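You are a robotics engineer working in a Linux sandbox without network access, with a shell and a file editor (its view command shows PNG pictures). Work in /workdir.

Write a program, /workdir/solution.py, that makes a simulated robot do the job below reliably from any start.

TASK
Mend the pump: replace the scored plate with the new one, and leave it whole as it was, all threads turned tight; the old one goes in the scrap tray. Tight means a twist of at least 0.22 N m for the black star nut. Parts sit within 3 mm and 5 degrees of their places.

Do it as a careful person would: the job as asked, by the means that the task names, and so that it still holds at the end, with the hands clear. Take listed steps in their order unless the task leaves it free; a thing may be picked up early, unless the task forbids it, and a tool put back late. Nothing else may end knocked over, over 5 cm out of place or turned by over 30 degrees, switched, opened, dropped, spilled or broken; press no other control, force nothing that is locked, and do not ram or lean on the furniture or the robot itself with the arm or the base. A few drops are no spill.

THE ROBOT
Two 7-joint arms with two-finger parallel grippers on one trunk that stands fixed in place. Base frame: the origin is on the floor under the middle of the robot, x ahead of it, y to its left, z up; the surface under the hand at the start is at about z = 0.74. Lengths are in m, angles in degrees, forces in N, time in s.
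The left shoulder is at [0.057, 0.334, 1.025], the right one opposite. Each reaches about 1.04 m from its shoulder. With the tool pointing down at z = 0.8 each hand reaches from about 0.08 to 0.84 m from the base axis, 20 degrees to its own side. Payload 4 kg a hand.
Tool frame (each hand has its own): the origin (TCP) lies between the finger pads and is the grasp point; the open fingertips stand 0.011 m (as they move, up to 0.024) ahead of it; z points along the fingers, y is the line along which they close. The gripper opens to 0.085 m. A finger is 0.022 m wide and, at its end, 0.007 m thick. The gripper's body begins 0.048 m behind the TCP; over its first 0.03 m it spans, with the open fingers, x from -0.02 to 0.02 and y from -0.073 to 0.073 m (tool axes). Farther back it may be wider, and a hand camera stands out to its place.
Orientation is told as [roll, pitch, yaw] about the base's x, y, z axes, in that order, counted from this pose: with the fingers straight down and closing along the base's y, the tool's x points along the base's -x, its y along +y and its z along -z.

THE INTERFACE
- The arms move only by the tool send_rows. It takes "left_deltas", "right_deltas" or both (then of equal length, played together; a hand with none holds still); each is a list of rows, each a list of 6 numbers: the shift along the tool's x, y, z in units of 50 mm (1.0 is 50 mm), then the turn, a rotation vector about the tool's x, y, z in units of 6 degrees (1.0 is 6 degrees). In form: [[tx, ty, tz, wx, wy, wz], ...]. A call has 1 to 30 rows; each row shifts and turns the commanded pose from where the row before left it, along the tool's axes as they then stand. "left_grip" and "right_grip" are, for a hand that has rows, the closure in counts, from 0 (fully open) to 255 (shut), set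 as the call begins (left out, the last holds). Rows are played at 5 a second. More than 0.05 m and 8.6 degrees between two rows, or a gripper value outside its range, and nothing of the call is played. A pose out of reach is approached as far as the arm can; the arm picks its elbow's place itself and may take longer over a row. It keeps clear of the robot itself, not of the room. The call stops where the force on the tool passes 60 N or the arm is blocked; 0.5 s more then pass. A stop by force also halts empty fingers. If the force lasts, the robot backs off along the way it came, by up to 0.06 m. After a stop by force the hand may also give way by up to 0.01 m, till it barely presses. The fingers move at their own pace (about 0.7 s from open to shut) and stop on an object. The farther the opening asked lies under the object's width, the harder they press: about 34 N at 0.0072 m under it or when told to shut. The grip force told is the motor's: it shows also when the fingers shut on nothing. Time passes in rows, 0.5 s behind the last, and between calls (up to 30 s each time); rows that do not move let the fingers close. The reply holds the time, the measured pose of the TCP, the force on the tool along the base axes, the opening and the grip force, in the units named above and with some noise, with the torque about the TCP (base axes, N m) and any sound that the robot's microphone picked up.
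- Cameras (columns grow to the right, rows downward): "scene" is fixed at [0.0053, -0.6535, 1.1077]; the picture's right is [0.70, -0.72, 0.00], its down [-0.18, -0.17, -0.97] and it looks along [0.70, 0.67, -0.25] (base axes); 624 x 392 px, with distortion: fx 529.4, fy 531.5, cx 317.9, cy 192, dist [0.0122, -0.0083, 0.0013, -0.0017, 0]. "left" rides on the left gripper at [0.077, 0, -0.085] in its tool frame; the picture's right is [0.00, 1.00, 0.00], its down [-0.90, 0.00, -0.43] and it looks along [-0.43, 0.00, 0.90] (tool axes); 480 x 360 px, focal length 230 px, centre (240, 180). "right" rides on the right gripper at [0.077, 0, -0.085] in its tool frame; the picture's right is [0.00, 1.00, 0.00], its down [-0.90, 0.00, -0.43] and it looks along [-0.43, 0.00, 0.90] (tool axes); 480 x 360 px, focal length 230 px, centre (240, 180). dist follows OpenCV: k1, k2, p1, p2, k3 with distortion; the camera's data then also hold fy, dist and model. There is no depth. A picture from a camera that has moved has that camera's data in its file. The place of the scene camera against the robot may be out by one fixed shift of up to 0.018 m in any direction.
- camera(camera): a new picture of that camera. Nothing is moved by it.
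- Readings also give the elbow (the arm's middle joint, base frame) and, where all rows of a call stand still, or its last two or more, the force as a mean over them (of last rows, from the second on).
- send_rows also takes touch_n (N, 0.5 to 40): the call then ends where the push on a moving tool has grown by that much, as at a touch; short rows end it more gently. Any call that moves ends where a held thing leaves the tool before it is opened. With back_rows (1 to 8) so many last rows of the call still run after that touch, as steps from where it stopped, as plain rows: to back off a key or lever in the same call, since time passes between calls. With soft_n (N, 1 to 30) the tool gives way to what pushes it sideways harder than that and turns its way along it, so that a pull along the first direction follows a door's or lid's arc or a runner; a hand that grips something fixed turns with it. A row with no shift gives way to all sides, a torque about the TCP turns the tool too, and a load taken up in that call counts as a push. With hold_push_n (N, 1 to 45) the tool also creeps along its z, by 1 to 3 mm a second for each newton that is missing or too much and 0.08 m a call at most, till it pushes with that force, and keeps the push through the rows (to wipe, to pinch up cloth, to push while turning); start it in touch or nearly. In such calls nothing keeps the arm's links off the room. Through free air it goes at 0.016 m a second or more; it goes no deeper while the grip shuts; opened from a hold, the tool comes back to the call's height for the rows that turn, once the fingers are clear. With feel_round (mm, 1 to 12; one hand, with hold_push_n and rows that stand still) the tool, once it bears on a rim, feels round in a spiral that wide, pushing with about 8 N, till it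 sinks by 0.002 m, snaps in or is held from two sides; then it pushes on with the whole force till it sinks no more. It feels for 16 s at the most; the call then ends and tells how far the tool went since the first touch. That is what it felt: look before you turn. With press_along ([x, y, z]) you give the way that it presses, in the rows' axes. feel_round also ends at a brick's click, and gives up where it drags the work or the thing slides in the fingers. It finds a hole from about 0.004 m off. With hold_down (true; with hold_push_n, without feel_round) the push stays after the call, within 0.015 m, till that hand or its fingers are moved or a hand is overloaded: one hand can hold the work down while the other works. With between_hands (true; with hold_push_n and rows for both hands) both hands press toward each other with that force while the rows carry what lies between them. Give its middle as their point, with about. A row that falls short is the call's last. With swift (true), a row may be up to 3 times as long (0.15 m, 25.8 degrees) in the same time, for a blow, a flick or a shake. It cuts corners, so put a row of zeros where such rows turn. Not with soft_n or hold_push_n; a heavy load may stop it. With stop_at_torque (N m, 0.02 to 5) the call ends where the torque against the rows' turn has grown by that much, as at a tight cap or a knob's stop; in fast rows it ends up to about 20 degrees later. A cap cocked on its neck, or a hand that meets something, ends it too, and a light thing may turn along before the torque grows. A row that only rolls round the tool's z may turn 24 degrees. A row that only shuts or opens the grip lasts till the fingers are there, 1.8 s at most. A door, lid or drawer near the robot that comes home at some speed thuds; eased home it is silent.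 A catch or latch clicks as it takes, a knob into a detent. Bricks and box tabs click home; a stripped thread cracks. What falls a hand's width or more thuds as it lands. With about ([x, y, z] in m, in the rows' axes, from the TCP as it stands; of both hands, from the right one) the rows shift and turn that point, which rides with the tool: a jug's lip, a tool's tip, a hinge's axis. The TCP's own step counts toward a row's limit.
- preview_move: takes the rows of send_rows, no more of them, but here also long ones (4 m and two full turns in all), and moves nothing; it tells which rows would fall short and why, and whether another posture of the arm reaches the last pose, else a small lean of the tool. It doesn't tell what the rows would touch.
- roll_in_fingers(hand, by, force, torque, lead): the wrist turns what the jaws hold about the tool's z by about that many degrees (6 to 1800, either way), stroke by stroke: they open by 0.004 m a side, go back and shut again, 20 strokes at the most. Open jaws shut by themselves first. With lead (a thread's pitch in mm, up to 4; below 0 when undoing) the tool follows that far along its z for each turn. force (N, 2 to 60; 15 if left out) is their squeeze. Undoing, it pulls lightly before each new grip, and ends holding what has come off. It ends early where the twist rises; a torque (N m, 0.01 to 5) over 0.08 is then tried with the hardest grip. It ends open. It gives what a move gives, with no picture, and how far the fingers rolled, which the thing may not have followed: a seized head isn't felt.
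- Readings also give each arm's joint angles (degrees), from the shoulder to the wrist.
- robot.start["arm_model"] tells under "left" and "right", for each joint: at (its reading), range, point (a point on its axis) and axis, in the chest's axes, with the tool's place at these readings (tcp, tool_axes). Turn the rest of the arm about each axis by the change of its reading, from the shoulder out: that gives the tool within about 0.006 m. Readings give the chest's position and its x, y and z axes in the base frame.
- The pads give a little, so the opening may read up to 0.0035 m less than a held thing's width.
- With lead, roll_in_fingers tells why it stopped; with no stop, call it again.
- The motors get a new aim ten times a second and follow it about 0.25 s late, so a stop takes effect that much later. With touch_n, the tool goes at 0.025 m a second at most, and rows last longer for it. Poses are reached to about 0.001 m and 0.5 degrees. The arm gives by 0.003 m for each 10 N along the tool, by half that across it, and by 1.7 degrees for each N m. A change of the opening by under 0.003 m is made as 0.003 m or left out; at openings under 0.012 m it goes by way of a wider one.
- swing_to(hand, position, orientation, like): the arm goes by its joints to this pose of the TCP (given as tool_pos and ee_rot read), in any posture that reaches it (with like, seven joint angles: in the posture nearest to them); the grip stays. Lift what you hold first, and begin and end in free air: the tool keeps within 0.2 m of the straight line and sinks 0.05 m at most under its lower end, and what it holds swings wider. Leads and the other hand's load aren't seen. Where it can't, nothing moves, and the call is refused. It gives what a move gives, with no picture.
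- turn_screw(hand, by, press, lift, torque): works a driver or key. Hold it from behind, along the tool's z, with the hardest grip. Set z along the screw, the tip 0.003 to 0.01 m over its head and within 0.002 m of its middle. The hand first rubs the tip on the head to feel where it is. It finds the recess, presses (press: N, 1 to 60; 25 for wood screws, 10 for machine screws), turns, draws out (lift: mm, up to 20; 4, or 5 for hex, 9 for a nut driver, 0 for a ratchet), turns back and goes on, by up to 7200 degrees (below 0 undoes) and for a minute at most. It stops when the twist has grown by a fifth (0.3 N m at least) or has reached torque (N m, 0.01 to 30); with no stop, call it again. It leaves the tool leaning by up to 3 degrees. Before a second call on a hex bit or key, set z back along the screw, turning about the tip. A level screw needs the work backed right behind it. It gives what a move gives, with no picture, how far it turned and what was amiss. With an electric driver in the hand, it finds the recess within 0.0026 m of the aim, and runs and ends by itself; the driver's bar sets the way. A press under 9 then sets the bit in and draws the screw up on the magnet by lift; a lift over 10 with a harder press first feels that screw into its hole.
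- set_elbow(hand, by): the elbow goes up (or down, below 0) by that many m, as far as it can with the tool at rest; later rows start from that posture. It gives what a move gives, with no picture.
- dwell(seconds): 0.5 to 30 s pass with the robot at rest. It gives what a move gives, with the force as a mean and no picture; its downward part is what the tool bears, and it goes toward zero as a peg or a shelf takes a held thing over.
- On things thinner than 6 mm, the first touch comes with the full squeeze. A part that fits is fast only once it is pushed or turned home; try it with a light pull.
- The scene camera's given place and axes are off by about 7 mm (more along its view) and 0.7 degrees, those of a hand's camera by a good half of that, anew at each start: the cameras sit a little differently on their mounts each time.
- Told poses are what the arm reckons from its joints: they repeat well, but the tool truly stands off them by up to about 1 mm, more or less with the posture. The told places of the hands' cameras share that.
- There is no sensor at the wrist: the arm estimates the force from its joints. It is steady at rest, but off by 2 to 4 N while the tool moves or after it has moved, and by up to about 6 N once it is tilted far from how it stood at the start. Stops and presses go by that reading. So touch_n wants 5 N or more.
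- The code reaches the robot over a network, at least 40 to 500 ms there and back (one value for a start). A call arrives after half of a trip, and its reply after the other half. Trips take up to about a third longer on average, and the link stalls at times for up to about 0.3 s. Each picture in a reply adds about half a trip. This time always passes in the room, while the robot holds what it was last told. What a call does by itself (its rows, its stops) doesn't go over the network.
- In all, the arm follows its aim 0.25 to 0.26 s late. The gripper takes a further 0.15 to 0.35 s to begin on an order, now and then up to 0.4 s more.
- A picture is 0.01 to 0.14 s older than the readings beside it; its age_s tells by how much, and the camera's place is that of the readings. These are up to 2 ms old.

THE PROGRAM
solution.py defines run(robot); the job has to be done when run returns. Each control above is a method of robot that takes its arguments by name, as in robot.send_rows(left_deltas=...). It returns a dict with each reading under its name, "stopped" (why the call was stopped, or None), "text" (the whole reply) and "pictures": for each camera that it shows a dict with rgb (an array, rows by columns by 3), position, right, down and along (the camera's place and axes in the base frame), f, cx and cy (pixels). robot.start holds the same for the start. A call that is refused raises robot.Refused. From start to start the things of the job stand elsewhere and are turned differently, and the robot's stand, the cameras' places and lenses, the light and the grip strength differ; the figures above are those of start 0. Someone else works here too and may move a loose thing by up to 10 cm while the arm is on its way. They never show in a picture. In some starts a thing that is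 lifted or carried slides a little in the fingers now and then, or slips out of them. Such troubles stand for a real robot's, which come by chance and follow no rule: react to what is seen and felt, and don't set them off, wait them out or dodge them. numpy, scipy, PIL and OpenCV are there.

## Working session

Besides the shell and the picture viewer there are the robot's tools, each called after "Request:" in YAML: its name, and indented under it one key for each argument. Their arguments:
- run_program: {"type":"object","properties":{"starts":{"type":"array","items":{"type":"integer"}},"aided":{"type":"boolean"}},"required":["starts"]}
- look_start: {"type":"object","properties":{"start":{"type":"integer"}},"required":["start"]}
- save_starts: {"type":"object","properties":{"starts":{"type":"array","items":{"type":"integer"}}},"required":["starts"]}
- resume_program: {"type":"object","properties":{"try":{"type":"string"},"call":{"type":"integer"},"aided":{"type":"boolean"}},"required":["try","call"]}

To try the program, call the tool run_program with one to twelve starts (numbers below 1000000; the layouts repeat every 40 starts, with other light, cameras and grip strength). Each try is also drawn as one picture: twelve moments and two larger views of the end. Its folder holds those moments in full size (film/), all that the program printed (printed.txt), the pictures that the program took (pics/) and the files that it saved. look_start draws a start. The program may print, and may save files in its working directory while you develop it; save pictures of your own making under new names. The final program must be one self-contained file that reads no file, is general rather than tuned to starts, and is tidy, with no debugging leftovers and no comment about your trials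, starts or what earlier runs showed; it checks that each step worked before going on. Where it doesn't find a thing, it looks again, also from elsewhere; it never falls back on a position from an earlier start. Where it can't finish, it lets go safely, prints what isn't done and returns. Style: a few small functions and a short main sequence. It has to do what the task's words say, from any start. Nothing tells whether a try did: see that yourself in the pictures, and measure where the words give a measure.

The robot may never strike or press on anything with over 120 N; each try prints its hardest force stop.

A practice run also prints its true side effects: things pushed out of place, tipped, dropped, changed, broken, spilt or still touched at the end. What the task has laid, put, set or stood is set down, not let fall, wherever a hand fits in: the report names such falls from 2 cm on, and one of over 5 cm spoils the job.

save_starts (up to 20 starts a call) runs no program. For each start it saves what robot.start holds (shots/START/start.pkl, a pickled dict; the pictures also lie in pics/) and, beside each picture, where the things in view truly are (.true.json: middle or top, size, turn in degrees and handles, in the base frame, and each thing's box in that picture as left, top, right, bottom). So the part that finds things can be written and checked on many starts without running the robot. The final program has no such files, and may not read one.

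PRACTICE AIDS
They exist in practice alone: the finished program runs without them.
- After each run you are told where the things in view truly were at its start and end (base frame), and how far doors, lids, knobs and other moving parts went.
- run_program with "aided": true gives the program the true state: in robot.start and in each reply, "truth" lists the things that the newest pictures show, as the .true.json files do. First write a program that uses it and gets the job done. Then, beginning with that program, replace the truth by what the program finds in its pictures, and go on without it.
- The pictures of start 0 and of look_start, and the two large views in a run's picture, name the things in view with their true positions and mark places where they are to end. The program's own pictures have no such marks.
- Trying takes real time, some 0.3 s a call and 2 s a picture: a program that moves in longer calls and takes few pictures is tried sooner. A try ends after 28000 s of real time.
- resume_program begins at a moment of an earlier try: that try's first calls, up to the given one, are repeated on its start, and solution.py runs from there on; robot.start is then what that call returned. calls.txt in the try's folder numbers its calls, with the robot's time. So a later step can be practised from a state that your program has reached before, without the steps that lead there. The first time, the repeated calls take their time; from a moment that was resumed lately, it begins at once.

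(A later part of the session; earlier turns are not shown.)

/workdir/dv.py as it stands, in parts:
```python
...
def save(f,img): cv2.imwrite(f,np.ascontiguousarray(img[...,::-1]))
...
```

```bash
cd /workdir && cat solution.py | sed -n 420,820p
```

```text
            self.part = None
            raise Lost("it slipped out of the fingers")
        return self.reply["stopped"]

    def follow(self, path, still=0, **options):
        rows = []
        for before, after in zip(path, path[1:]):
            step = inv(before) @ after
            row = np.r_[step[:3, 3] / 0.05, Rotation.from_matrix(step[:3, :3]).as_rotvec(degrees=True) / 6]
            pieces = int(max(norm(row[:3]) / 0.95, norm(row[3:]) / 1.4)) + 1
            rows += [(row / pieces).tolist()] * pieces
        rows += [[0.0] * 6] * still
        for first in range(0, len(rows), 30):
            stopped = self.send(rows[first:first + 30], **options)
            if stopped:
                return stopped

    def move(self, goal, step=0.02, **options):
        return self.follow(self.line(goal, step), **options)

    def rise(self, height, step=0.01):
        self.move(self.leaning(raised(self.tool, height)), step)

    def feel_to(self, goal, force=8, **options):
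        """Go slowly toward a goal until something is touched; gives the height left."""
        self.move(self.leaning(goal), 0.005, touch_n=force, **options)
        return (self.tool - goal)[2, 3]

    def back_off(self, way):
        self.move(self.leaning(self.tool @ pose((0, 0, -way))), 0.01)

    def point_down(self):
        """Draw back a hand that points sideways and turn it down, which brings its elbow in."""
        if tilt(self.tool) > 60:
            *place, _, _, yaw = self.numbers(self.tool @ pose((0, 0, -0.1)), 0)
            self.move(pose(place, yaw) @ DOWN)

    def elbow_out(self):
        """Whether the elbow has swung out sideways, where it would meet the room."""
        line = apply(self.tool, (0, 0, -self.WRIST)) - self.shoulder
        side = np.cross(line, [0, 0, 1])
        elbow = self.reading("elbow") - self.shoulder
        return abs(elbow @ side) > 0.7 * elbow @ np.cross(side, line) / norm(line)

    def tuck_elbow(self):
        """Raise an elbow that is out, but not so far that it passes over the shoulder."""
        lift = min(0.3, 1.42 - self.reading("elbow")[2])
        if self.elbow_out() and lift > 0.01:
            self.reply = self.robot.set_elbow(hand=self.side, by=lift)

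    def unwind(self):
        """Swing back into the usual posture, high over the bench, when a joint is at its end."""
        self.rise(max(0, 0.98 - self.tool[2, 3]))
        self.reply = self.robot.swing_to(hand=self.side, position=[0.52, 0.22 * self.sign, 1.0],
                                         orientation=[0, 0, 60 * self.sign], like=[0, 30, 0, 80, 0, 70, 90])

    def open_to(self, gap):
        counts = int(np.clip(255 * (1 - gap / self.OPEN), 0, 255))
        self.send([[0.0] * 6], **{f"{self.side}_grip": counts})

    def shut_on(self, part, hold):
        """Shut the jaws; tells whether they hold the part, and opens them a little if not."""
        self.open_to(0)
        if abs(self.gap - part.shape.width - 0.001) < 0.0045:
            self.part, self.hold = part, hold
        else:
            self.open_to(max(self.gap, part.shape.width) + 0.008)
        return self.part is part

    def let_go(self, gap):
        if self.part:
            self.part.pose, self.part = self.tool @ self.hold, None
        self.open_to(gap)

    def picture(self):
        self.send([[0.0] * 6] * 2)
        return self.robot.camera(camera=self.side)["pictures"][self.side]

    def view(self):
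        picture = self.picture()
        return View(picture, self.tool, self.mount, self.gap)

    def calibrate(self):
        shots = []
        for gap in (0.032, 0.054, self.OPEN):
            self.open_to(gap)
            shots.append((self.picture(), self.gap))
        self.mount, share = fit_mount(shots)
        return share > 0.7


# ---------------------------------------------------------------- the bench and what lies on it

PLATE_TOP, HOUSING_TOP, COVER_TOP, NUT_TOP = TABLE + np.array([0.085, 0.103, 0.115, 0.131])
ROTOR_TOP, STUD_TOP, TRAY_FLOOR = TABLE + np.array([0.102, 0.123, 0.004])
# Things as upright boxes: the middle's x and y, half the length and width, and the height.
PUMP_BOXES = [(0.025, 0, 0.102, 0.058, 0.013), (0, 0, 0.066, 0.038, 0.052), (0, 0, 0.062, 0.027, 0.075),
              (0.095, 0, 0.032, 0.02, 0.055), (0, 0, 0.01, 0.05, 0.07),
              (0.05, 0, 0.005, 0.005, 0.123), (-0.05, 0, 0.005, 0.005, 0.123),
              (0.017, 0, 0.006, 0.006, 0.102), (-0.017, 0, 0.006, 0.006, 0.102)]
TRAY_BOXES = [(0, 0, 0.085, 0.055, 0.004), (0, 0.054, 0.085, 0.002, 0.03), (0, -0.054, 0.085, 0.002, 0.03),
              (0.084, 0, 0.002, 0.055, 0.03), (-0.084, 0, 0.002, 0.055, 0.03)]
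# Tool places for a look over the bench, for the left arm: position, yaw and pitch.
STATIONS = [((0.63, 0.06, 1.0), 0, -15), ((0.63, 0.28, 1.0), 0, -15), ((0.47, 0.08, 0.97), 0, 15),
            ((0.47, 0.36, 0.97), 0, 15), ((0.7, 0.2, 0.97), 90, 0), ((0.62, 0.42, 0.97), 60, 0)]
HOVER = 0.04
LOOSE = PLATE_TOP - 0.02  # a part whose top is lower is not on the pump


@dataclass(eq=False)
class Part:
    name: str
    shape: Shape
    warmth: tuple = (-0.55, 0.35)
    least: float = 0.5       # the share of its edges that has to be seen
    pose: np.ndarray = None
    inverted: bool = False   # a nut with its boss up
    home: np.ndarray = None  # its pose in the whole pump
    arm: Arm = None          # the arm that fits it there

    def fit(self, views, guess, slack):
        """Its pose near a guess, and how sure that is by edges and colour: 1 is enough."""
        frame, share = fit_shape(views, self.shape, guess, slack)
        alike = self.warmth[0] < warmth(views[-1], self.shape, frame) < self.warmth[1]
        return frame, alike * share / self.least

    def boxes(self):
        if self.shape is TRAY:
            return [(level(self.pose), *box) for box in TRAY_BOXES]
        return [(level(self.pose), 0, 0, *self.shape.rim[:, :2].max(axis=0), self.pose[2, 3] - TABLE)]

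    def on_pegs(self):
        """Whether it is on the studs or shaft where it belongs."""
        return (self.home is not None and apart(self.pose, self.home) < 0.004 and tilt(self.pose) < 8
                and self.pose[2, 3] > self.home[2, 3] - 0.004 and not self.inverted)

    def seated(self):
        turn = wrap(heading(self.pose) - heading(self.home), self.shape.period)
        return (self.on_pegs() and abs((self.pose - self.home)[2, 3]) < 0.003 and tilt(self.pose) < 5
                and (self.shape is NUT or abs(turn) < 5))

    def on_table(self):
        return self.pose[2, 3] < TABLE + self.shape.height + 0.003 and tilt(self.pose) < 4


def turns_of(arm, shape, frame):
    """The like-looking turns of a part's frame, the handiest for an arm first."""
    frames = [frame @ pose(yaw=turn) for turn in np.arange(0, 360, shape.period)]
    return sorted(frames, key=lambda turned: abs(wrap(heading(turned) - 70 * arm.sign)))


def grip_on(shape):
    """The tool's pose in a part's frame, with the fingertips just above the part's foot."""
    return pose((0, 0, 0.003 - shape.height + fingertip(shape.width))) @ DOWN


def tool_for(arm, shape, frame):
    return turns_of(arm, shape, frame)[0] @ grip_on(shape)


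class Bench:
    """What is known of the things on the table, and the moves of the hands among them."""

    def __init__(self, robot):
        self.arms = [Arm(robot, "left"), Arm(robot, "right")]
        self.pump = None
        self.tray = Part("scrap tray", TRAY, (0.7, 4), 0.4)
        self.new_plate = Part("new plate", PLATE)
        self.old_plate = Part("scored plate", PLATE, (0.35, 1.25))
        self.housing = Part("rotor housing", HOUSING)
        self.cover = Part("clear cover", COVER)
        self.rotors = [Part("rotor", ROTOR, (-3, -0.45)) for _ in range(2)]
        self.nuts = [Part("star nut", NUT) for _ in range(2)]

    def others(self, part):
        parts = [self.tray, self.new_plate, self.old_plate, self.housing, self.cover, *self.rotors, *self.nuts]
        return [other for other in parts if other is not part and other.pose is not None]

    def other_arm(self, arm):
        return self.arms[arm is self.arms[0]]

    def nearest_arm(self, frame):
        return self.arms[int(frame[1, 3] < 0)]

    def reaches(self, arm, frame):
        return (arm.stretch(pose(frame[:3, 3] + [0, 0, 0.03]) @ DOWN) < arm.REACH
                and apart(frame, self.other_arm(arm).rest) > 0.27)

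    def boxes(self, part):
        pump = [] if self.pump is None else [(self.pump, *box) for box in PUMP_BOXES]
        return pump + [box for other in self.others(part) for box in other.boxes()]

    def distances(self, points, part):
        """How far points are beside, and how far above, the table and each thing but the part."""
        beside, above = [np.full(len(points), -1.0)], [points[:, 2] - TABLE]
        for frame, x, y, length, width, height in self.boxes(part):
            outside = abs(apply(inv(frame), points)[:, :2] - [x, y]) - [length, width]
            beside.append(norm(np.maximum(outside, 0), axis=1) + np.minimum(outside.max(axis=1), 0))
            above.append(points[:, 2] - TABLE - height)
        return np.array(beside), np.array(above)

    def room(self, points, part):
        """How far each point is from the nearest thing but the part; below 0 inside one."""
        return np.maximum(*self.distances(points, part)).min(axis=0)

    def elbow_room(self, part, frame):
        """How far a part would be beside the nearest thing, seen from above."""
        return self.distances(apply(frame, part.shape.rim[::3, :3]), part)[0][1:].min()

    def behind_pump(self, points):
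        """How far points reach into the space where the leaflet leans."""
        return np.max(points[:, 0] - self.pump[0, 3] - 0.08 - 0.5 * (points[:, 2] - TABLE), initial=0)

    def clear_height(self, points, tool, part):
        """The least height of a tool at which the points that it carries clear everything."""
        beside, above = self.distances(apply(tool, points), part)
        return tool[2, 3] + np.max(0.012 - above[beside < 0.018])

    def route(self, arm, goal):
        """Poses from a hand to a goal, over what is in its way."""
        points = hand_points(arm.gap)
        if arm.part:
            points = np.vstack([points, apply(arm.hold, arm.part.shape.foot[::3, :3])])
        path = arm.line(goal, 0.025)
        places = np.array([tool[:3, 3] for tool in path])
        needed = np.array([self.clear_height(points, tool, arm.part) for tool in path])
        needed[[0, -1]] = np.maximum(needed, places[:, 2])[[0, -1]]
        heights = np.max(needed - 1.2 * norm(places[:, None, :2] - places[:, :2], axis=2), axis=1)
        heights = np.maximum(heights, min(places[[0, -1], 2]))
        path = [raised(tool, height - tool[2, 3]) for tool, height in zip(path, heights)] + [goal]
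        return [arm.tool] + [arm.leaning(tool) for tool in path]

    def travel(self, arm, goal):
        """Take a hand to a goal, once the other hand is out of its way."""
        other = self.other_arm(arm)
        if apart(other.tool, other.rest) > 0.03 and goal is not arm.rest:
            self.travel(other, other.rest)
        arm.point_down()
        arm.tuck_elbow()
        if arm.elbow_out():  # it may only come in once the hand has moved
            arm.follow(self.route(arm, goal)[:8])
        for attempt in range(4):
            arm.tuck_elbow()
            if arm.follow(self.route(arm, goal)):
                arm.rise(0.03)
            elif norm((arm.tool - goal)[:3, 3]) < 0.008:
                return
            elif attempt == 1:
                arm.unwind()
        raise Failed(f"the {arm.side} hand could not get where it had to")

    def views_over(self, arm, tool):
        """Two views for a close look: from a little aside, then from the pose or as near as is safe."""
        arm.open_to(arm.OPEN)
        aside = (arm.shoulder - tool[:3, 3]) * [1, 1, 0]
        views = []
        for stop in (pose(0.05 * aside / norm(aside) + [0, 0, 0.04]) @ tool, tool):
            lack = self.clear_height(hand_points(arm.OPEN), arm.leaning(stop), None) - stop[2, 3]
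            self.travel(arm, raised(stop, max(0, lack)))
            views.append(arm.view())
        return views

    def tour(self, near):
        """Views of the bench, beginning with those closest to a place."""
        first = self.nearest_arm(near)
        for arm in (first, self.other_arm(first)):
            stops = [pose((x, y * arm.sign, z), yaw * arm.sign, pitch) @ DOWN for (x, y, z), yaw, pitch in STATIONS]
            for tool in sorted(stops, key=lambda stop: apart(stop, near)):
                self.travel(arm, tool)
                arm.open_to(arm.OPEN)
                yield arm.view()

    def free_spot(self, part, arms, refused):
        """A roomy place on the table in front of the pump that the given arms reach."""
        front = pose((*self.pump[:2, 3], TABLE + part.shape.height))
        handy = front @ pose((-0.2, 0.14 * np.mean([arm.sign for arm in arms]), 0))
        spots = [front @ pose((x, y, 0), 90) for x in np.arange(-0.29, -0.06, 0.02) for y in np.arange(-0.4, 0.41, 0.02)]
        spots = [spot for spot in spots if all(self.reaches(arm, raised(spot, 0.1)) for arm in arms)
                 and all(apart(spot, other) > 0.08 for other in refused)]
        return max(spots, key=lambda spot: min(self.elbow_room(part, spot), 0.06) - 0.08 * apart(spot, handy))


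# ---------------------------------------------------------------- finding the parts

def unclaimed(bench, part, frame):
    """Whether a part could be at a pose: not where another thing is, and the tray only on the table."""
    if part is bench.tray and (tilt(frame) > 4 or abs(frame[2, 3] - TABLE - TRAY.height) > 0.008):
        return False
    return np.median(bench.room(apply(frame, part.shape.core), part)) > 0


def recognise(bench, part, views, guesses):
    """Fit a part to close views from some guesses, and note its pose if it is there."""
    fits = []
    for guess in guesses:
        if tilt(guess) < 8:
            fits.append(part.fit(views, level(guess), LEVEL))
        for seen in (views[-1:], views, views):
            guess, sure = part.fit(seen, guess, FREE)
        fits.append((guess, 0.88 * sure))
    for frame, sure in sorted(fits, key=lambda fit: -fit[1]):
        loose_slab = part.shape.outline is SLAB and frame[2, 3] < LOOSE
        if sure > 1 and unclaimed(bench, part, frame) and not (loose_slab and slab_kind(views, frame) is not part.shape):
            part.pose, part.inverted = frame, part.shape is NUT and shows_boss(views[-1], frame)
            return True
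    return False


def look(bench, arm, part, guess, tool=None):
    """Measure a part from close above its grip; tells whether it is near the guess."""
    tool = tool_for(arm, part.shape, level(guess)) if tool is None else tool
    views = bench.views_over(arm, raised(tool, 0.12 if part.shape is TRAY else HOVER))
    return recognise(bench, part, views, [guess, scan(views[-1], part.shape, guess, 0.02)[0][0]])


def inspect(bench, part, place):
    """Look from several sides for a part that lies, leans or stands near a place."""
    arm = bench.nearest_arm(place)
    top = bench.clear_height(edge(star(0.04))[:, :3], place, part) + 0.025
    middle, rise = (*place[:2, 3], (TABLE + top) / 2), (top - TABLE) / 2
    for yaw in (60, 0, 120, 180, 240):
        tool = pose((*place[:2, 3], top + 0.06), yaw * arm.sign) @ DOWN @ pose((0.04, 0, 0))
        if yaw > 120 and bench.behind_pump(apply(tool, hand_points(arm.OPEN))):
            continue
        views = bench.views_over(arm, tool)
        for slopes in ((0, 15), (30, 45, 65, 90)):
            found = [scan(views[-1], part.shape, plane, max(0.045, rise))[0] for slope in slopes
                     for plane in leaning_planes(middle, slope, views[-1].eye, 0.045, rise)]
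            found = [frame for frame, _ in sorted(found, key=lambda hit: -hit[1]) if unclaimed(bench, part, frame)]
            if recognise(bench, part, views, found[:25]):
                return True
    return False


def sightings(view, part, top):
    """Where a view shows something like a part, level with its top at a height; the likeliest first."""
    fits = [part.fit([view], guess, FLAT) for guess, _ in scan(view, part.shape, view.facing(top), 0.3, 8)]
    return [frame for frame, sure in sorted(fits, key=lambda fit: -fit[1]) if sure > 1.15]


def flat_on_table(bench, view, part):
    return [frame for frame in sightings(view, part, TABLE + part.shape.height)
            if on_table(view, part.shape, frame) and unclaimed(bench, part, frame) and frame[0, 3] < 0.9]


def strangers(bench, view, part):
    """Places where a view shows something on the table that no known thing explains."""
    known = np.zeros(view.rgb.shape[:2], np.uint8)
    for frame, x, y, length, width, height in bench.boxes(part):
        corners = apply(frame, [(x + a * length, y + b * width, 0) for a, b in product((-1, 1), (-1, 1))])
        corners = np.vstack([corners * [1, 1, 0] + [0, 0, z] for z in (TABLE, TABLE + height)])
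        cv2.fillConvexPoly(known, cv2.convexHull(view.project(corners).astype(np.int32)), 1)
    rays = np.dstack([*(np.indices(known.shape)[::-1] - view.centre[:, None, None]) / view.focal, np.ones(known.shape)])
    rays = rays @ view.eye[:3, :3].T
    ground = view.eye[:3, 3] + rays * (TABLE + 0.012 - view.eye[2, 3]) / np.minimum(rays[..., 2:], -0.1)
    odd = ~view.is_table(cv2.blur(view.rgb, (3, 3))) & (cv2.dilate(known, np.ones((7, 7))) == 0) | ~view.shows(ground)
    count, labels = cv2.connectedComponents(cv2.morphologyEx(odd.astype(np.uint8), cv2.MORPH_OPEN, np.ones((3, 3))))
    patches = [ground[labels == label] for label in range(1, count)]
    return [pose(patch.mean(axis=0)) for patch in patches
            if 50 < len(patch) and view.shows(patch).all() and patch[:, 0].max() < 0.88]


def follow_knocked(bench, view, part):
    """Keep track of the other parts on the table, which a falling one may have pushed."""
    for other in bench.others(part):
        in_view = view.shows(apply(other.pose, 1.5 * other.shape.rim[:, :3])).all()
        if other.on_table() and in_view and other.fit([view], other.pose, FLAT)[1] < 1:
            near = [frame for frame in flat_on_table(bench, view, other) if apart(frame, other.pose) < 0.12
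                    and (other.shape.outline is not SLAB or slab_kind([view], frame) is other.shape)]
            other.pose = near[0] if near else other.pose


def hiding_places(bench, part):
    """Places on the pump, in the tray and on other parts, where a fallen part is hard to make out."""
    places = [bench.pump @ pose((x, 0, 0)) for x in (0, -0.05, 0.05, 0.11)]
    return places + [other.pose @ pose((x, 0, 0)) for other in bench.others(part) if other.pose[2, 3] < LOOSE
                     for x in ((-0.04, 0.04) if other is bench.tray else (0,))]


def nearest(places, near, count):
    """Some distinct places, the nearest first."""
    chosen = []
    for place in sorted(places, key=lambda place: apart(place, near)):
        if all(apart(place, other) > 0.03 for other in chosen):
            chosen.append(place)
    return chosen[:count]


def search(bench, part, near):
    """Find a part: flat on the table, or else in any pose wherever it could have fallen."""
    seen = []
    for view in bench.tour(near):
        follow_knocked(bench, view, part)
        if any(look(bench, bench.nearest_arm(frame), part, frame) for frame in flat_on_table(bench, view, part)[:2]):
            return
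        seen += strangers(bench, view, part)
    hidden = nearest(hiding_places(bench, part), near, 12)
    likely = [place for place in hidden if apart(place, near) < 0.02]
    if not any(inspect(bench, part, place) for place in likely + nearest(seen, near, 6) + hidden[len(likely):]):
        raise Failed(f"the {part.name} was not found")
```

```bash
cd /workdir && cat solution.py | sed -n 820,1204p
```

```text
def find(bench, part, arm):
    """Make sure where a part is."""
    if not look(bench, arm, part, part.pose):
        search(bench, part, part.pose)


def measure_pump(bench, guesses):
    """Find the pump's pose by a close look at both nuts; gives the arm that looked."""
    def between(a, b):
        return pose((a + b)[:3, 3] / 2, np.degrees(np.arctan2(*(a - b)[1::-1, 3])))
    middle = between(*sorted(guesses, key=lambda guess: guess[1, 3]))
    arm = bench.arms[0] if bench.reaches(bench.arms[0], middle) else bench.nearest_arm(middle)
    views = bench.views_over(arm, raised(turns_of(arm, PLATE, middle)[0], 0.045) @ DOWN)
    fits = [bench.nuts[0].fit(views, scan(views[-1], NUT, guess, 0.012)[0][0], LEVEL) for guess in guesses]
    frames = sorted((frame for frame, sure in fits if sure > 1), key=lambda frame: frame[1, 3])
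    if len(frames) == 2 and abs(apart(*frames) - 0.1) < 0.002:
        bench.pump = between(*frames)
        for nut, frame in zip(bench.nuts, frames):
            nut.pose = nut.home = frame
            nut.arm = arm if bench.reaches(arm, raised(frame, 0.01)) else bench.nearest_arm(frame)
        return arm


def find_pump(bench):
    for view in bench.tour(pose((0.65, 0.05, 0))):
        for pair in combinations(sightings(view, bench.nuts[0], NUT_TOP), 2):
            arm = abs(apart(*pair) - 0.1) < 0.006 and measure_pump(bench, pair)
            if arm:
                return arm
    raise Failed("the pump was not found")


def survey(bench):
    """Learn how the cameras sit, and where everything is."""
    for arm in bench.arms:
        for spot in (arm.rest, pose((0, -0.15 * arm.sign, 0)) @ arm.rest):
            bench.travel(arm, spot)
            if arm.calibrate():
                break
        else:
            raise Failed(f"the {arm.side} camera does not show the fingers")
    arm = find_pump(bench)
    for part, top in ((bench.old_plate, PLATE_TOP), (bench.housing, HOUSING_TOP), (bench.cover, COVER_TOP)):
        part.pose = part.home = raised(bench.pump, top - NUT_TOP)
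        part.arm = arm
    bench.new_plate.home, bench.new_plate.arm = bench.old_plate.home, arm
    search(bench, bench.new_plate, pose((0, 0.2, 0)) @ bench.pump)
    search(bench, bench.tray, pose((0, -0.3, 0)) @ bench.pump)


def find_rotors(bench):
    """Look at the bared rotors, and put first the one that has room for the jaws."""
    arm = bench.housing.arm
    for height in (0.045, 0.07):
        views = bench.views_over(arm, raised(tool_for(arm, COVER, bench.cover.home), height))
        for rotor, along in zip(bench.rotors, (0.017, -0.017)):
            guess, _ = scan(views[-1], ROTOR, bench.pump @ pose((along, 0, ROTOR_TOP - NUT_TOP)), 0.004)[0]
            frame, sure = rotor.fit(views, guess, LEVEL)
            if sure > 1:
                rotor.pose, rotor.home, rotor.arm = frame, frame, arm
        if all(rotor.arm for rotor in bench.rotors):
            bench.rotors.sort(key=lambda rotor: abs(wrap(heading(rotor.pose) - heading(bench.pump), 90)))
            return
    raise Failed("a rotor was not found on its shaft")


# ---------------------------------------------------------------- handling the parts

TIGHT = 0.4  # N m at the wrist


def over_pegs(part, frame):
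    """How far above a pose on the pump a part is free of its studs or shaft."""
    pegs = ROTOR_TOP if part.shape is ROTOR else STUD_TOP
    return max(0, pegs + part.shape.height - frame[2, 3])


def plan_grip(bench, arm, part):
    """The grip and opening that leave the most room round the hand, and that room."""
    shape = part.shape
    if part.on_pegs():
        return tool_for(arm, shape, part.pose), shape.width + (0.008 if shape is ROTOR else 0.014), 1
    shifts = np.arange(-0.04, 0.041, 0.01) if shape.outline is SLAB else [0]
    options = []
    for (rank, frame), shift, lift, spare in product(enumerate(turns_of(arm, shape, part.pose)), shifts,
                                                     (0, shape.boss or 0.003), (0.016, 0.008)):
        tool = arm.leaning(frame @ pose((shift, 0, lift)) @ grip_on(shape))
        hand = hand_points(shape.width + spare)
        points = apply(tool, np.vstack([hand, hand - [0, 0, 0.02]]))
        beside, above = bench.distances(points, part)
        room = np.maximum(beside, 3 * above + 0.003).min()
        twisted = abs(wrap(heading(frame) - 120 * arm.sign)) > 145
        merit = (min(room, 0.008) - 0.05 * abs(shift) - 0.5 * lift + 0.1 * spare - 0.0002 * rank
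                 - 0.1 * bench.behind_pump(points) - twisted)
        options.append((merit, tool, shape.width + spare, room))
    return max(options, key=lambda option: option[0])[1:]


def way_out(bench, part):
    """The shift along the table that frees a part best, and tips it if it is on edge."""
    rim, normal = apply(part.pose, part.shape.rim[::3, :3]), part.pose[:2, 2]

    def merit(way):
        squeeze = min(bench.room(rim + share * way, part).min() for share in (0.25, 0.5, 0.75, 1))
        return (min(bench.elbow_room(part, pose(way) @ part.pose), 0.03) + 3 * min(squeeze + 0.002, 0)
                + min(abs(way[:2] @ normal), 0.05) * abs(way[:2] @ normal) / norm(way)
                - 0.05 * norm(way) - 0.3 * bench.behind_pump(rim + way))

    ways = product(range(0, 360, 15), (0.025, 0.05, 0.08, 0.12))
    return max((apply(pose(yaw=turn), (length, 0, 0)) for turn, length in ways), key=merit)


def drag(bench, arm, part):
    """With the shut fingertips, press on a part and draw it into the open, or push it off its edge."""
    way, hand = way_out(bench, part), hand_points(0)
    top = apply(part.pose, part.shape.rim[:, :3])[:, 2].max()
    tip, stroke, press = apply(part.pose, part.shape.core).mean(axis=0) - [0, 0, 0.005], way, {"hold_push_n": 8}
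    run_up = np.append(tip[:2], top - 0.007) - 0.03 * way / norm(way)
    if tilt(part.pose) > 80 and bench.room(run_up + hand * [1, 1, -1] + [0, 0, fingertip(0)], part).min() > 0.003:
        tip, stroke, press = run_up, 0.06 * way / norm(way), {}

    def merit(tool):
        points = apply(tool, hand) + [0, 0, 0.015]
        room = bench.room(np.vstack([points, points + stroke]), part).min()
        return min(room, 0.01) - 0.1 * bench.behind_pump(points)

    tool = max((pose(tip + [0, 0, fingertip(0)], yaw * arm.sign) @ DOWN for yaw in range(0, 241, 15)), key=merit)
    above = raised(tool, top + 0.025 - tip[2])
    arm.open_to(0)
    bench.travel(arm, raised(above, max(0, bench.clear_height(hand, above, part) - above[2, 3])))
    arm.feel_to(tool, 6)
    arm.move(arm.leaning(pose(stroke) @ arm.tool), 0.005, **press)
    part.pose = pose(way) @ part.pose


def roll(arm, **options):
    arm.reply = arm.robot.roll_in_fingers(hand=arm.side, **options)
    return arm.reply["stopped"] or ""


def undo(arm, nut):
    """Unscrew a nut, unless a light pull shows that it only rests on its stud."""
    if not nut.seated():
        arm.open_to(0)
        grip, pulled = arm.tool, raised(arm.tool, 0.005)
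        arm.follow([grip, pulled], still=5)
        if (arm.tool - grip)[2, 3] > 0.003:
            return
        arm.follow([pulled, grip])
    if not any("come off" in roll(arm, by=-1800, lead=-1, force=30) for _ in range(5)):
        raise Lost("it did not come off its stud")


def tighten(arm):
    """Screw a nut down, and try it a second time; tells whether the twist rose to the mark."""
    arm.part, reached = None, 0
    for _ in range(6):
        if reached < 2:
            reached += "torque" in roll(arm, by=1800, lead=1, force=20, torque=TIGHT)
    arm.back_off(HOVER)
    return reached > 0


def pick(bench, arm, part, tool, gap):
    """Close on a part, undo it if it is a nut on its stud, and lift it clear."""
    arm.open_to(gap)
    bench.travel(arm, tool @ pose((0, 0, -HOVER)))
    if arm.feel_to(tool @ pose((0, 0, -0.02)), still=1) > 0.003 or arm.feel_to(tool) > 0.003:
        raise Lost("the fingers met something")
    hold = inv(arm.tool) @ part.pose
    hold = hold @ pose(yaw=-round(wrap(heading(DOWN @ hold)) / part.shape.period) * part.shape.period)
    if part.shape is NUT and part.on_pegs():
        undo(arm, part)
    if not arm.shut_on(part, hold):
        raise Lost("the jaws missed it")
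    on_pump = apart(part.pose, bench.pump) < 0.07 and part.pose[2, 3] > PLATE_TOP - 0.005
    arm.rise(0.004 + on_pump * over_pegs(part, arm.tool @ hold), 0.005)
    arm.rise(0.015 if on_pump else 0.03)


def turn_over(bench, giver):
    """Pass a nut to the other hand, face to face, which turns it over; gives the hand that has it."""
    part, taker = giver.part, bench.other_arm(giver)
    middle = pose((0.44, bench.pump[1, 3] - 0.16, 0.87))  # there the left elbow stays clear of the wall
    taker.open_to(0.052)
    for arm, side in ((giver, 0.02), (taker, 0.08)):
        upright = pose(yaw=40 + 40 * arm.sign) @ DOWN
        arm.follow(bench.route(arm, middle @ pose((0, 0.2 * arm.sign, 0)) @ upright))
        arm.move(middle @ pose((0, side * arm.sign, 0), roll=-90 * arm.sign) @ upright, still=2)
    if tilt(inv(giver.tool) @ taker.tool) < 3:
        top = apply(giver.tool @ giver.hold, (0, 0, NUT.boss - NUT.height))
        grip = pose(top - taker.tool[:3, 3]) @ taker.tool @ inv(DOWN) @ grip_on(NUT)
        taker.move(grip @ pose((0, 0, -0.025)), 0.01, still=2)
        taker.feel_to(grip)
        if taker.shut_on(part, inv(grip_on(NUT))):
            giver.let_go(0.052)
            part.inverted = False
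    holder = taker if taker.part else giver
    bench.other_arm(holder).back_off(HOVER)
    return holder


def fetch(bench, part, arm):
    """Take a part from wherever it is, with the given arm if that reaches; gives the arm that has it."""
    arm = arm if part.on_pegs() or bench.reaches(arm, part.pose) else bench.nearest_arm(part.pose)
    for _ in range(3 * (tilt(part.pose) < 45)):
        thought = part.pose
        if not look(bench, arm, part, thought, level(plan_grip(bench, arm, part)[0] @ DOWN) @ DOWN):
            raise Lost("it is not where it was")
        if norm((part.pose - thought)[:3, 3]) < 0.008:
            break
    tool, gap, room = plan_grip(bench, arm, part)
    if room < 0.002 or tilt(part.pose) > 45:
        drag(bench, arm, part)
        raise Lost("it had to be moved for a grip")
    pick(bench, arm, part, tool, gap)
    return arm


def holds_squarely(arm):
    off = arm.hold @ grip_on(arm.part.shape)
    return abs(off[0, 3]) < 0.012 and abs(off[2, 3]) < 0.0025 and tilt(off) < 3


def look_in_hand(arm):
    """Measure how the held part sits between the fingers."""
    part, view, thought = arm.part, arm.view(), arm.tool @ arm.hold
    guess, _ = scan(view, part.shape, thought, 0.012)[0]
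    turn = heading(inv(thought) @ guess)
    guess = guess @ pose(yaw=wrap(turn, part.shape.period) - turn)
    frame, sure = max((part.fit([view], start, HELD) for start in (thought, guess)), key=lambda fit: fit[1])
    if sure > 1.2:
        arm.hold = inv(arm.tool) @ frame


def carry_over(bench, arm, goal, height):
    """Bring the held part over a goal; gives the like-looking goal that suits the arm."""
    goal = turns_of(arm, arm.part.shape, goal)[0]
    bench.travel(arm, raised(goal, height) @ inv(arm.hold))
    look_in_hand(arm)
    return goal


def lower(arm, goal, stages=()):
    """Lower the held part onto a goal, settling at some heights; gives how far it stays above."""
    tool = goal @ inv(arm.hold)
    if all(arm.feel_to(raised(tool, height), still=2) < 0.003 for height in stages):
        arm.feel_to(raised(tool, -0.008), 6)
    return (arm.tool @ arm.hold - goal)[2, 3]


def release(arm):
    arm.let_go(arm.part.shape.width + 0.009)
    arm.back_off(HOVER)


def park(bench, arm, takers):
    """Set the held part down on the table, where the takers reach it."""
    part, refused = arm.part, []
    while len(refused) < 4:
        spot = carry_over(bench, arm, bench.free_spot(part, takers, refused), 0.035)
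        if lower(arm, spot) < 0.007:
            release(arm)
            part.pose = pose((*part.pose[:2, 3], spot[2, 3]), heading(part.pose))
            return
        refused.append(spot)
        arm.rise(0.03)
    raise Failed("no free place was found on the table")


def lay_in_tray(bench, arm):
    tray = level(bench.tray.pose)
    goal = carry_over(bench, arm, raised(tray, TRAY_FLOOR + PLATE.height - tray[2, 3]), 0.06)
    if lower(arm, goal) < 0.014:
        release(arm)
    else:
        arm.rise(0.06)


def seat(bench, arm):
    """Fit the held part in its place on the pump and look at it there, or else lift it off again."""
    part = arm.part
    free, allowed = over_pegs(part, part.home), 0.0073 if part.shape is NUT else 0.0025
    goal = carry_over(bench, arm, part.home, free + 0.015)
    above = lower(arm, goal, free + np.array([0.008, 0.004, 0.002]))
    for _ in range(4):
        if above > allowed:
            arm.send([[0.0] * 6] * 5, hold_push_n=10, feel_round=2.5)
            above = (arm.tool @ arm.hold - goal)[2, 3]
    if above > allowed:
        arm.rise(max(0, free - above) + 0.015, 0.005)
        return
    tight = True
    if part.shape is NUT:
        tight = tighten(arm)
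    else:
        release(arm)
    part.pose = goal
    find(bench, part, arm)
    if part.seated() and not tight:
        raise Failed("a star nut did not get tight")


def handle(bench, part, arm, deliver, done):
    """Fetch a part and deliver it with an arm, by way of the table if need be, until that is done."""
    for _ in range(12):
        try:
            holder = fetch(bench, part, arm)
            if part.inverted:
                holder = turn_over(bench, holder)
            elif deliver and holder is arm and holds_squarely(arm):
                deliver(bench, arm)
            if holder.part:
                park(bench, holder, [holder, arm])
        except Lost as trouble:
            print(f"Looking for the {part.name} again: {trouble}.")
            for hand in bench.arms:
                if apart(hand.tool, hand.rest) > 0.03:
                    hand.back_off(HOVER)
            search(bench, part, part.pose)
        if done():
            return
    raise Failed(f"the {part.name} could not be put in its place")


# ---------------------------------------------------------------- the job

def take_off(bench, part):
    handle(bench, part, part.arm, None, part.on_table)


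def put_on(bench, part):
    handle(bench, part, part.arm, seat, part.seated)


def in_tray(bench, plate):
    """Look at the tray; tells whether the plate lies in it."""
    arm = bench.nearest_arm(bench.tray.pose)
    was_near = apart(plate.pose, bench.tray.pose) < 0.12
    find(bench, bench.tray, arm)
    if was_near:
        find(bench, plate, arm)
    corners = apply(inv(bench.tray.pose) @ plate.pose, PLATE.rim[:, :3])
    return (abs(corners[:, :2]) < [0.086, 0.056]).all() and corners[:, 2].max() < -0.005


def scrap(bench, plate):
    arm = bench.nearest_arm(bench.tray.pose)
    if not bench.reaches(arm, plate.pose):
        handle(bench, plate, plate.arm, lambda bench, holder: park(bench, holder, bench.arms), plate.on_table)
    handle(bench, plate, arm, lay_in_tray, lambda: in_tray(bench, plate))


def clear_hands(bench):
    """Set down what is still held, and take both hands away."""
    for arm in sorted(bench.arms, key=lambda arm: -apart(arm.tool, arm.rest)):
        try:
            if arm.part:
                park(bench, arm, [arm])
            bench.travel(arm, arm.rest)
        except (Failed, Lost, arm.robot.Refused) as trouble:
            print(f"The {arm.side} hand is not clear: {trouble}.")


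def run(robot):
    bench = Bench(robot)
    try:
        survey(bench)
        for part in (*bench.nuts, bench.cover, bench.housing):
            take_off(bench, part)
        find_rotors(bench)
        for rotor in bench.rotors:
            take_off(bench, rotor)
        scrap(bench, bench.old_plate)
        for part in (bench.new_plate, *bench.rotors[::-1], bench.housing, bench.cover, *bench.nuts):
            put_on(bench, part)
        if not in_tray(bench, bench.old_plate):
            scrap(bench, bench.old_plate)
        print("The pump is mended.")
    except (Failed, robot.Refused) as trouble:
        print(f"Not done: {trouble}.")
    finally:
        clear_hands(bench)
```

View /workdir/runs/034_start2014/pics/524_right.png

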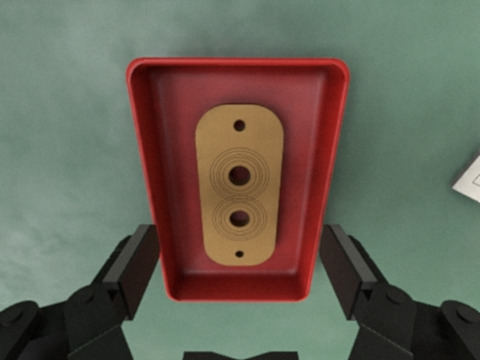

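```bash
cd /workdir && ls runs/034_start2023 && cat runs/034_start2023/printed.txt && sed -n 470,545p runs/034_start2023/calls.txt | cut -c1-220; cat dev.py; cat lg.sh
```

```text
calls.txt
film
film.png
pics
printed.txt
solution.py
Looking for the rotor housing again: it slipped out of the fingers.
The pump is mended.
470 1326.3 s send_rows
471 1326.4 s camera
472 1328.1 s send_rows
473 1329.4 s send_rows
474 1331.2 s send_rows
475 1332.7 s send_rows
476 1334.1 s send_rows
477 1335.0 s send_rows
478 1336.4 s send_rows
479 1339.7 s send_rows
480 1340.8 s send_rows
481 1340.9 s camera
482 1342.5 s send_rows
483 1343.8 s send_rows
484 1345.0 s send_rows
485 1346.1 s send_rows
486 1409.1 s roll_in_fingers
487 1469.9 s roll_in_fingers
488 1531.3 s roll_in_fingers
489 1534.0 s roll_in_fingers
490 1536.2 s roll_in_fingers
491 1538.3 s roll_in_fingers
492 1540.0 s send_rows
493 1541.7 s send_rows
494 1544.5 s send_rows
495 1545.6 s send_rows
496 1545.7 s camera
497 1547.5 s send_rows
498 1548.5 s send_rows
499 1548.7 s camera
500 1549.8 s send_rows
501 1551.4 s send_rows
502 1552.5 s send_rows
503 1552.6 s camera
504 1554.3 s send_rows
505 1555.4 s send_rows
506 1555.5 s camera
507 1557.2 s send_rows
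508 1558.4 s send_rows
509 1560.2 s send_rows
510 1561.9 s send_rows
511 1563.3 s send_rows
512 1565.2 s send_rows
513 1566.0 s send_rows
514 1631.3 s roll_in_fingers
515 1684.3 s roll_in_fingers
516 1685.2 s send_rows
517 1691.9 s send_rows
518 1697.9 s send_rows
519 1699.1 s send_rows
520 1700.1 s set_elbow
521 1702.3 s send_rows
522 1706.0 s set_elbow
523 1708.7 s send_rows
524 1709.7 s send_rows
525 1709.9 s camera
526 1711.4 s send_rows
527 1712.7 s send_rows
528 1713.9 s send_rows
529 1715.3 s send_rows
530 1778.7 s roll_in_fingers
531 1841.5 s roll_in_fingers
532 1911.4 s roll_in_fingers
533 1924.2 s roll_in_fingers
534 1925.9 s send_rows
535 1927.3 s send_rows
536 1929.2 s send_rows
537 1930.2 s send_rows
538 1930.4 s camera
539 1932.1 s send_rows
540 1933.2 s send_rows
541 1933.3 s camera
542 1934.3 s send_rows
543 1939.6 s send_rows
544 1943.6 s send_rows
545 1944.7 s send_rows


# ======================= DEV WRAPPER (not in the final program) =======================
import pickle, functools, traceback, builtins
np.set_printoptions(suppress=True, precision=1, linewidth=250)
DEV = dict(n=0, truth=None, clock=0, depth=0, tag='', calls=0, stops='', ev=[])
LOG = open('log.txt', 'w')
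def log(*a): builtins.print(f"[{DEV['clock']:.0f} c{DEV['calls']}]" + ' ' * DEV['depth'], *a, file=LOG, flush=True)
def print(*a): log('PRINT', *a); builtins.print(*a)
def fmt(T): return 'None' if T is None else f"{T[:3,3]*1e3} y{heading(T):.1f} t{tilt(T):.1f}"
KEY = {'scrap tray': 'scrap tray', 'new plate': 'new plate', 'scored plate': 'scored plate', 'rotor housing': 'steel', 'clear cover': 'clear', 'rotor': 'blue rotor', 'star nut': 'nut'}
def vs_truth(part, T):
    c = [t for t in DEV['truth'] or [] if KEY[part.name] in t['name'] and 'centre' in t]
    if not c or T is None: return ''
    t = min(c, key=lambda t: norm(np.array(t['centre']) - T[:3, 3]))
    return f"err{(T[:3,3]-np.array(t['centre'])-[0,0,part.shape.height/2])*1e3}" + (f" TRUETILT {t['tilt']}" if t['tilt'] else '')
class Spy:
    def __init__(s, r): s._r = r; s.start = r.start; s.Refused = r.Refused
    def __getattr__(s, name):
        f = getattr(s._r, name)
        def g(**kw):
            rep = f(**kw); DEV['calls'] += 1
            DEV['clock'] = rep.get('clock', DEV['clock'])
            if rep.get('truth'): DEV['truth'] = rep['truth']
            extra = {k: v for k, v in rep.items() if not k.startswith(('left', 'right', 'chest', 'text', 'truth', 'pictures', 'clock', 'stops so', 'hardest')) and v}
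            if rep.get('stops so far', DEV['stops']) != DEV['stops']: DEV['stops'] = rep['stops so far']; log('  ** FORCE STOP', DEV['stops'])
            quiet = list(extra) == ['stopped'] and 'changed by as much' in extra['stopped']
            if (extra and name != 'camera' and not quiet) or name == 'set_elbow': log('  *', name, {k: v for k, v in kw.items() if 'deltas' not in k}, extra)
            return rep
        return g
def trace(owner, name, before=None, after=None):
    f = getattr(owner, name) if owner else globals()[name]
    @functools.wraps(f)
    def g(*a, **k):
        if before: log(name, before(*a, **k)); DEV['depth'] += 1
        try:
            r = f(*a, **k)
        except (Lost, Failed) as e:
            if not getattr(e, 'told', 0): log('!!', name, repr(e)); e.told = 1
            raise
        finally:
            if before: DEV['depth'] -= 1
        if after:
            m = after(r, *a, **k)
            if m is not None: log('>', name, m)
        return r
    if owner: setattr(owner, name, g)
    else: globals()[name] = g
_view = Arm.view
def view(arm):
    v = _view(arm); DEV['n'] += 1; v.n = DEV['n']
    pickle.dump(dict(rgb=v.rgb.astype(np.uint8), f=v.focal, tool=v.tool, mount=arm.mount, gap=v.gap, truth=DEV['truth'], side=arm.side, hold=arm.hold if arm.part else None, part=arm.part and arm.part.name, tag=DEV['tag']), open(f"v{v.n:03d}.pkl", 'wb'))
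    return v
Arm.view = view
_fs = fit_shape
def fit_shape(views, shape, frame, slack):
    r = _fs(views, shape, frame, slack); DEV['fit'] = r; return r
def _m(r, part, views, guess, slack):
    DEV.setdefault('sures', []).append(round(float(r[1]), 2))
trace(Part, 'fit', after=_m)
trace(Arm, 'calibrate', after=lambda r, a: f"{a.side} {r} {(a.mount-MOUNT)[:3,3]*1e3} {Rotation.from_matrix((a.mount@inv(MOUNT))[:3,:3]).as_rotvec(degrees=True)}")
trace(None, 'fit_mount', after=lambda r, s: f"share {r[1]:.2f}")
trace(None, 'search', lambda b, p, n: p.name, lambda r, b, p, n: f"{fmt(p.pose)} inv{int(p.inverted)} {vs_truth(p, p.pose)}")
trace(None, 'inspect', lambda b, p, pl: f"{p.name} {fmt(pl)}", lambda r, b, p, pl: r)
trace(None, 'look', after=lambda r, b, a, p, g, t=None: f"{a.side} {p.name} {r} v{DEV['n']} {fmt(p.pose if r else g)} inv{int(p.inverted)} sure {DEV['ev']} {vs_truth(p, p.pose if r else g)}")
_rec = recognise
def recognise(*a):
    DEV['sures'] = []; r = _rec(*a); DEV['ev'] = np.round(DEV['sures'][:8], 2).tolist(); return r
def _tv(r, b, a, g):
    e = a.reading('elbow'); q = a.reading('joint angles')
    if abs(e[1]) > 0.53 or abs(q[[0, 2, 4]]).max() > 165: return f"ELBOW {a.side} {e*1e3} q{q.round()} at {fmt(a.tool)}"
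trace(Bench, 'travel', after=_tv)
trace(Arm, 'unwind', lambda a: f"{a.side} {a.reading('joint angles')}", lambda r, a: f"{a.reading('joint angles')}")
trace(None, 'measure_pump', after=lambda r, b, g: f"{r and r.side} {fmt(b.pump)} {DEV['sures'][-2:]}")
trace(None, 'find_rotors', after=lambda r, b: f"{[fmt(r.pose) for r in b.rotors]} {DEV['sures'][-2:]}")
trace(None, 'handle', lambda b, p, a, d, done: f"{p.name} {a.side} {d and d.__name__}")
trace(None, 'fetch')
trace(None, 'drag', lambda b, a, p: f"{a.side} {fmt(p.pose)}", lambda r, b, a, p: fmt(p.pose))
trace(None, 'turn_over', lambda b, a: a.side, lambda r, b, a: r.side)
trace(None, 'pick', lambda b, a, p, t, g: f"{a.side} grip {(inv(p.pose)@t)[:3,3]*1e3} y{heading(t@DOWN):.0f} open {g*1e3:.0f}", lambda r, b, a, p, t, g: f"gap {a.gap*1e3:.1f}")
trace(None, 'look_in_hand', after=lambda r, a: f"v{DEV['n']} {DEV['sures'][-2:]} gap {a.gap*1e3:.1f} {fmt(DOWN @ a.hold)}")
trace(None, 'lower', after=lambda r, a, g, *f: f"above {r*1e3:.1f} off {(a.tool@a.hold-g)[:2,3]*1e3} yaw {wrap(heading(a.tool@a.hold)-heading(g)):.1f} F {a.reading('wrist_force')}")
trace(None, 'park', after=lambda r, b, a, t: fmt(a.tool))
trace(None, 'strangers', after=lambda r, b, v, p: f"v{v.n} {[(f[:2,3]*1e3).round().tolist() for f in r]}")
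_run = run
def run(robot):
    try: _run(Spy(robot))
    except Exception: log(traceback.format_exc()); builtins.print(traceback.format_exc()[-400:])
    log('END')
#!/bin/bash
sed -e "s/, 'stopped in row.*//; s/\[ */[/g; s/\([^] ]\)  */\1 /g; s/; the commanded pose.*//; s/stopped in row [0-9]* //" runs/$1/log.txt | grep -v "changed by as much" | sed -e "s/ sure \[\([0-9.]*\), \([0-9.]*\), \([0-9.]*\), \([0-9.]*\)[^]]*\]/ s\1,\4/; s/ inv0//" | grep -v "strangers.*\[\]$\|set_elbow\|ELBOW.*at \[\(46\|47\|63\)\|fit_mount\|fingers rolled" | cut -c1-${2:-170}
```

```bash
cd /workdir && ls runs/034_start2023/pics | grep png | tail -22 | tr '\n' ' '; python3 - <<'E'
from PIL import Image
import glob
names=['481','496','499','503','506','525','538','541']
ims=[]
for n in names:
    f=glob.glob(f'runs/034_start2023/pics/{n}_*.png')
    ims.append(Image.open(f[0]).convert('RGB') if f else Image.new('RGB',(480,360)))
W=Image.new('RGB',(480*4,720))
for i,im in enumerate(ims): W.paste(im,((i%4)*480,(i//4)*360))
W.save('v/m2023.png')
E
```

```text
451_right.png 461_right.png 464_right.png 468_right.png 471_right.png 482_right.png 498_right.png 501_right.png 506_left.png 509_left.png 519_left.png 536_left.png 539_left.png 543_left.png 546_left.png 566_left.png 581_left.png 584_left.png 589_right.png 592_right.png 596_right.png 599_right.png 
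```

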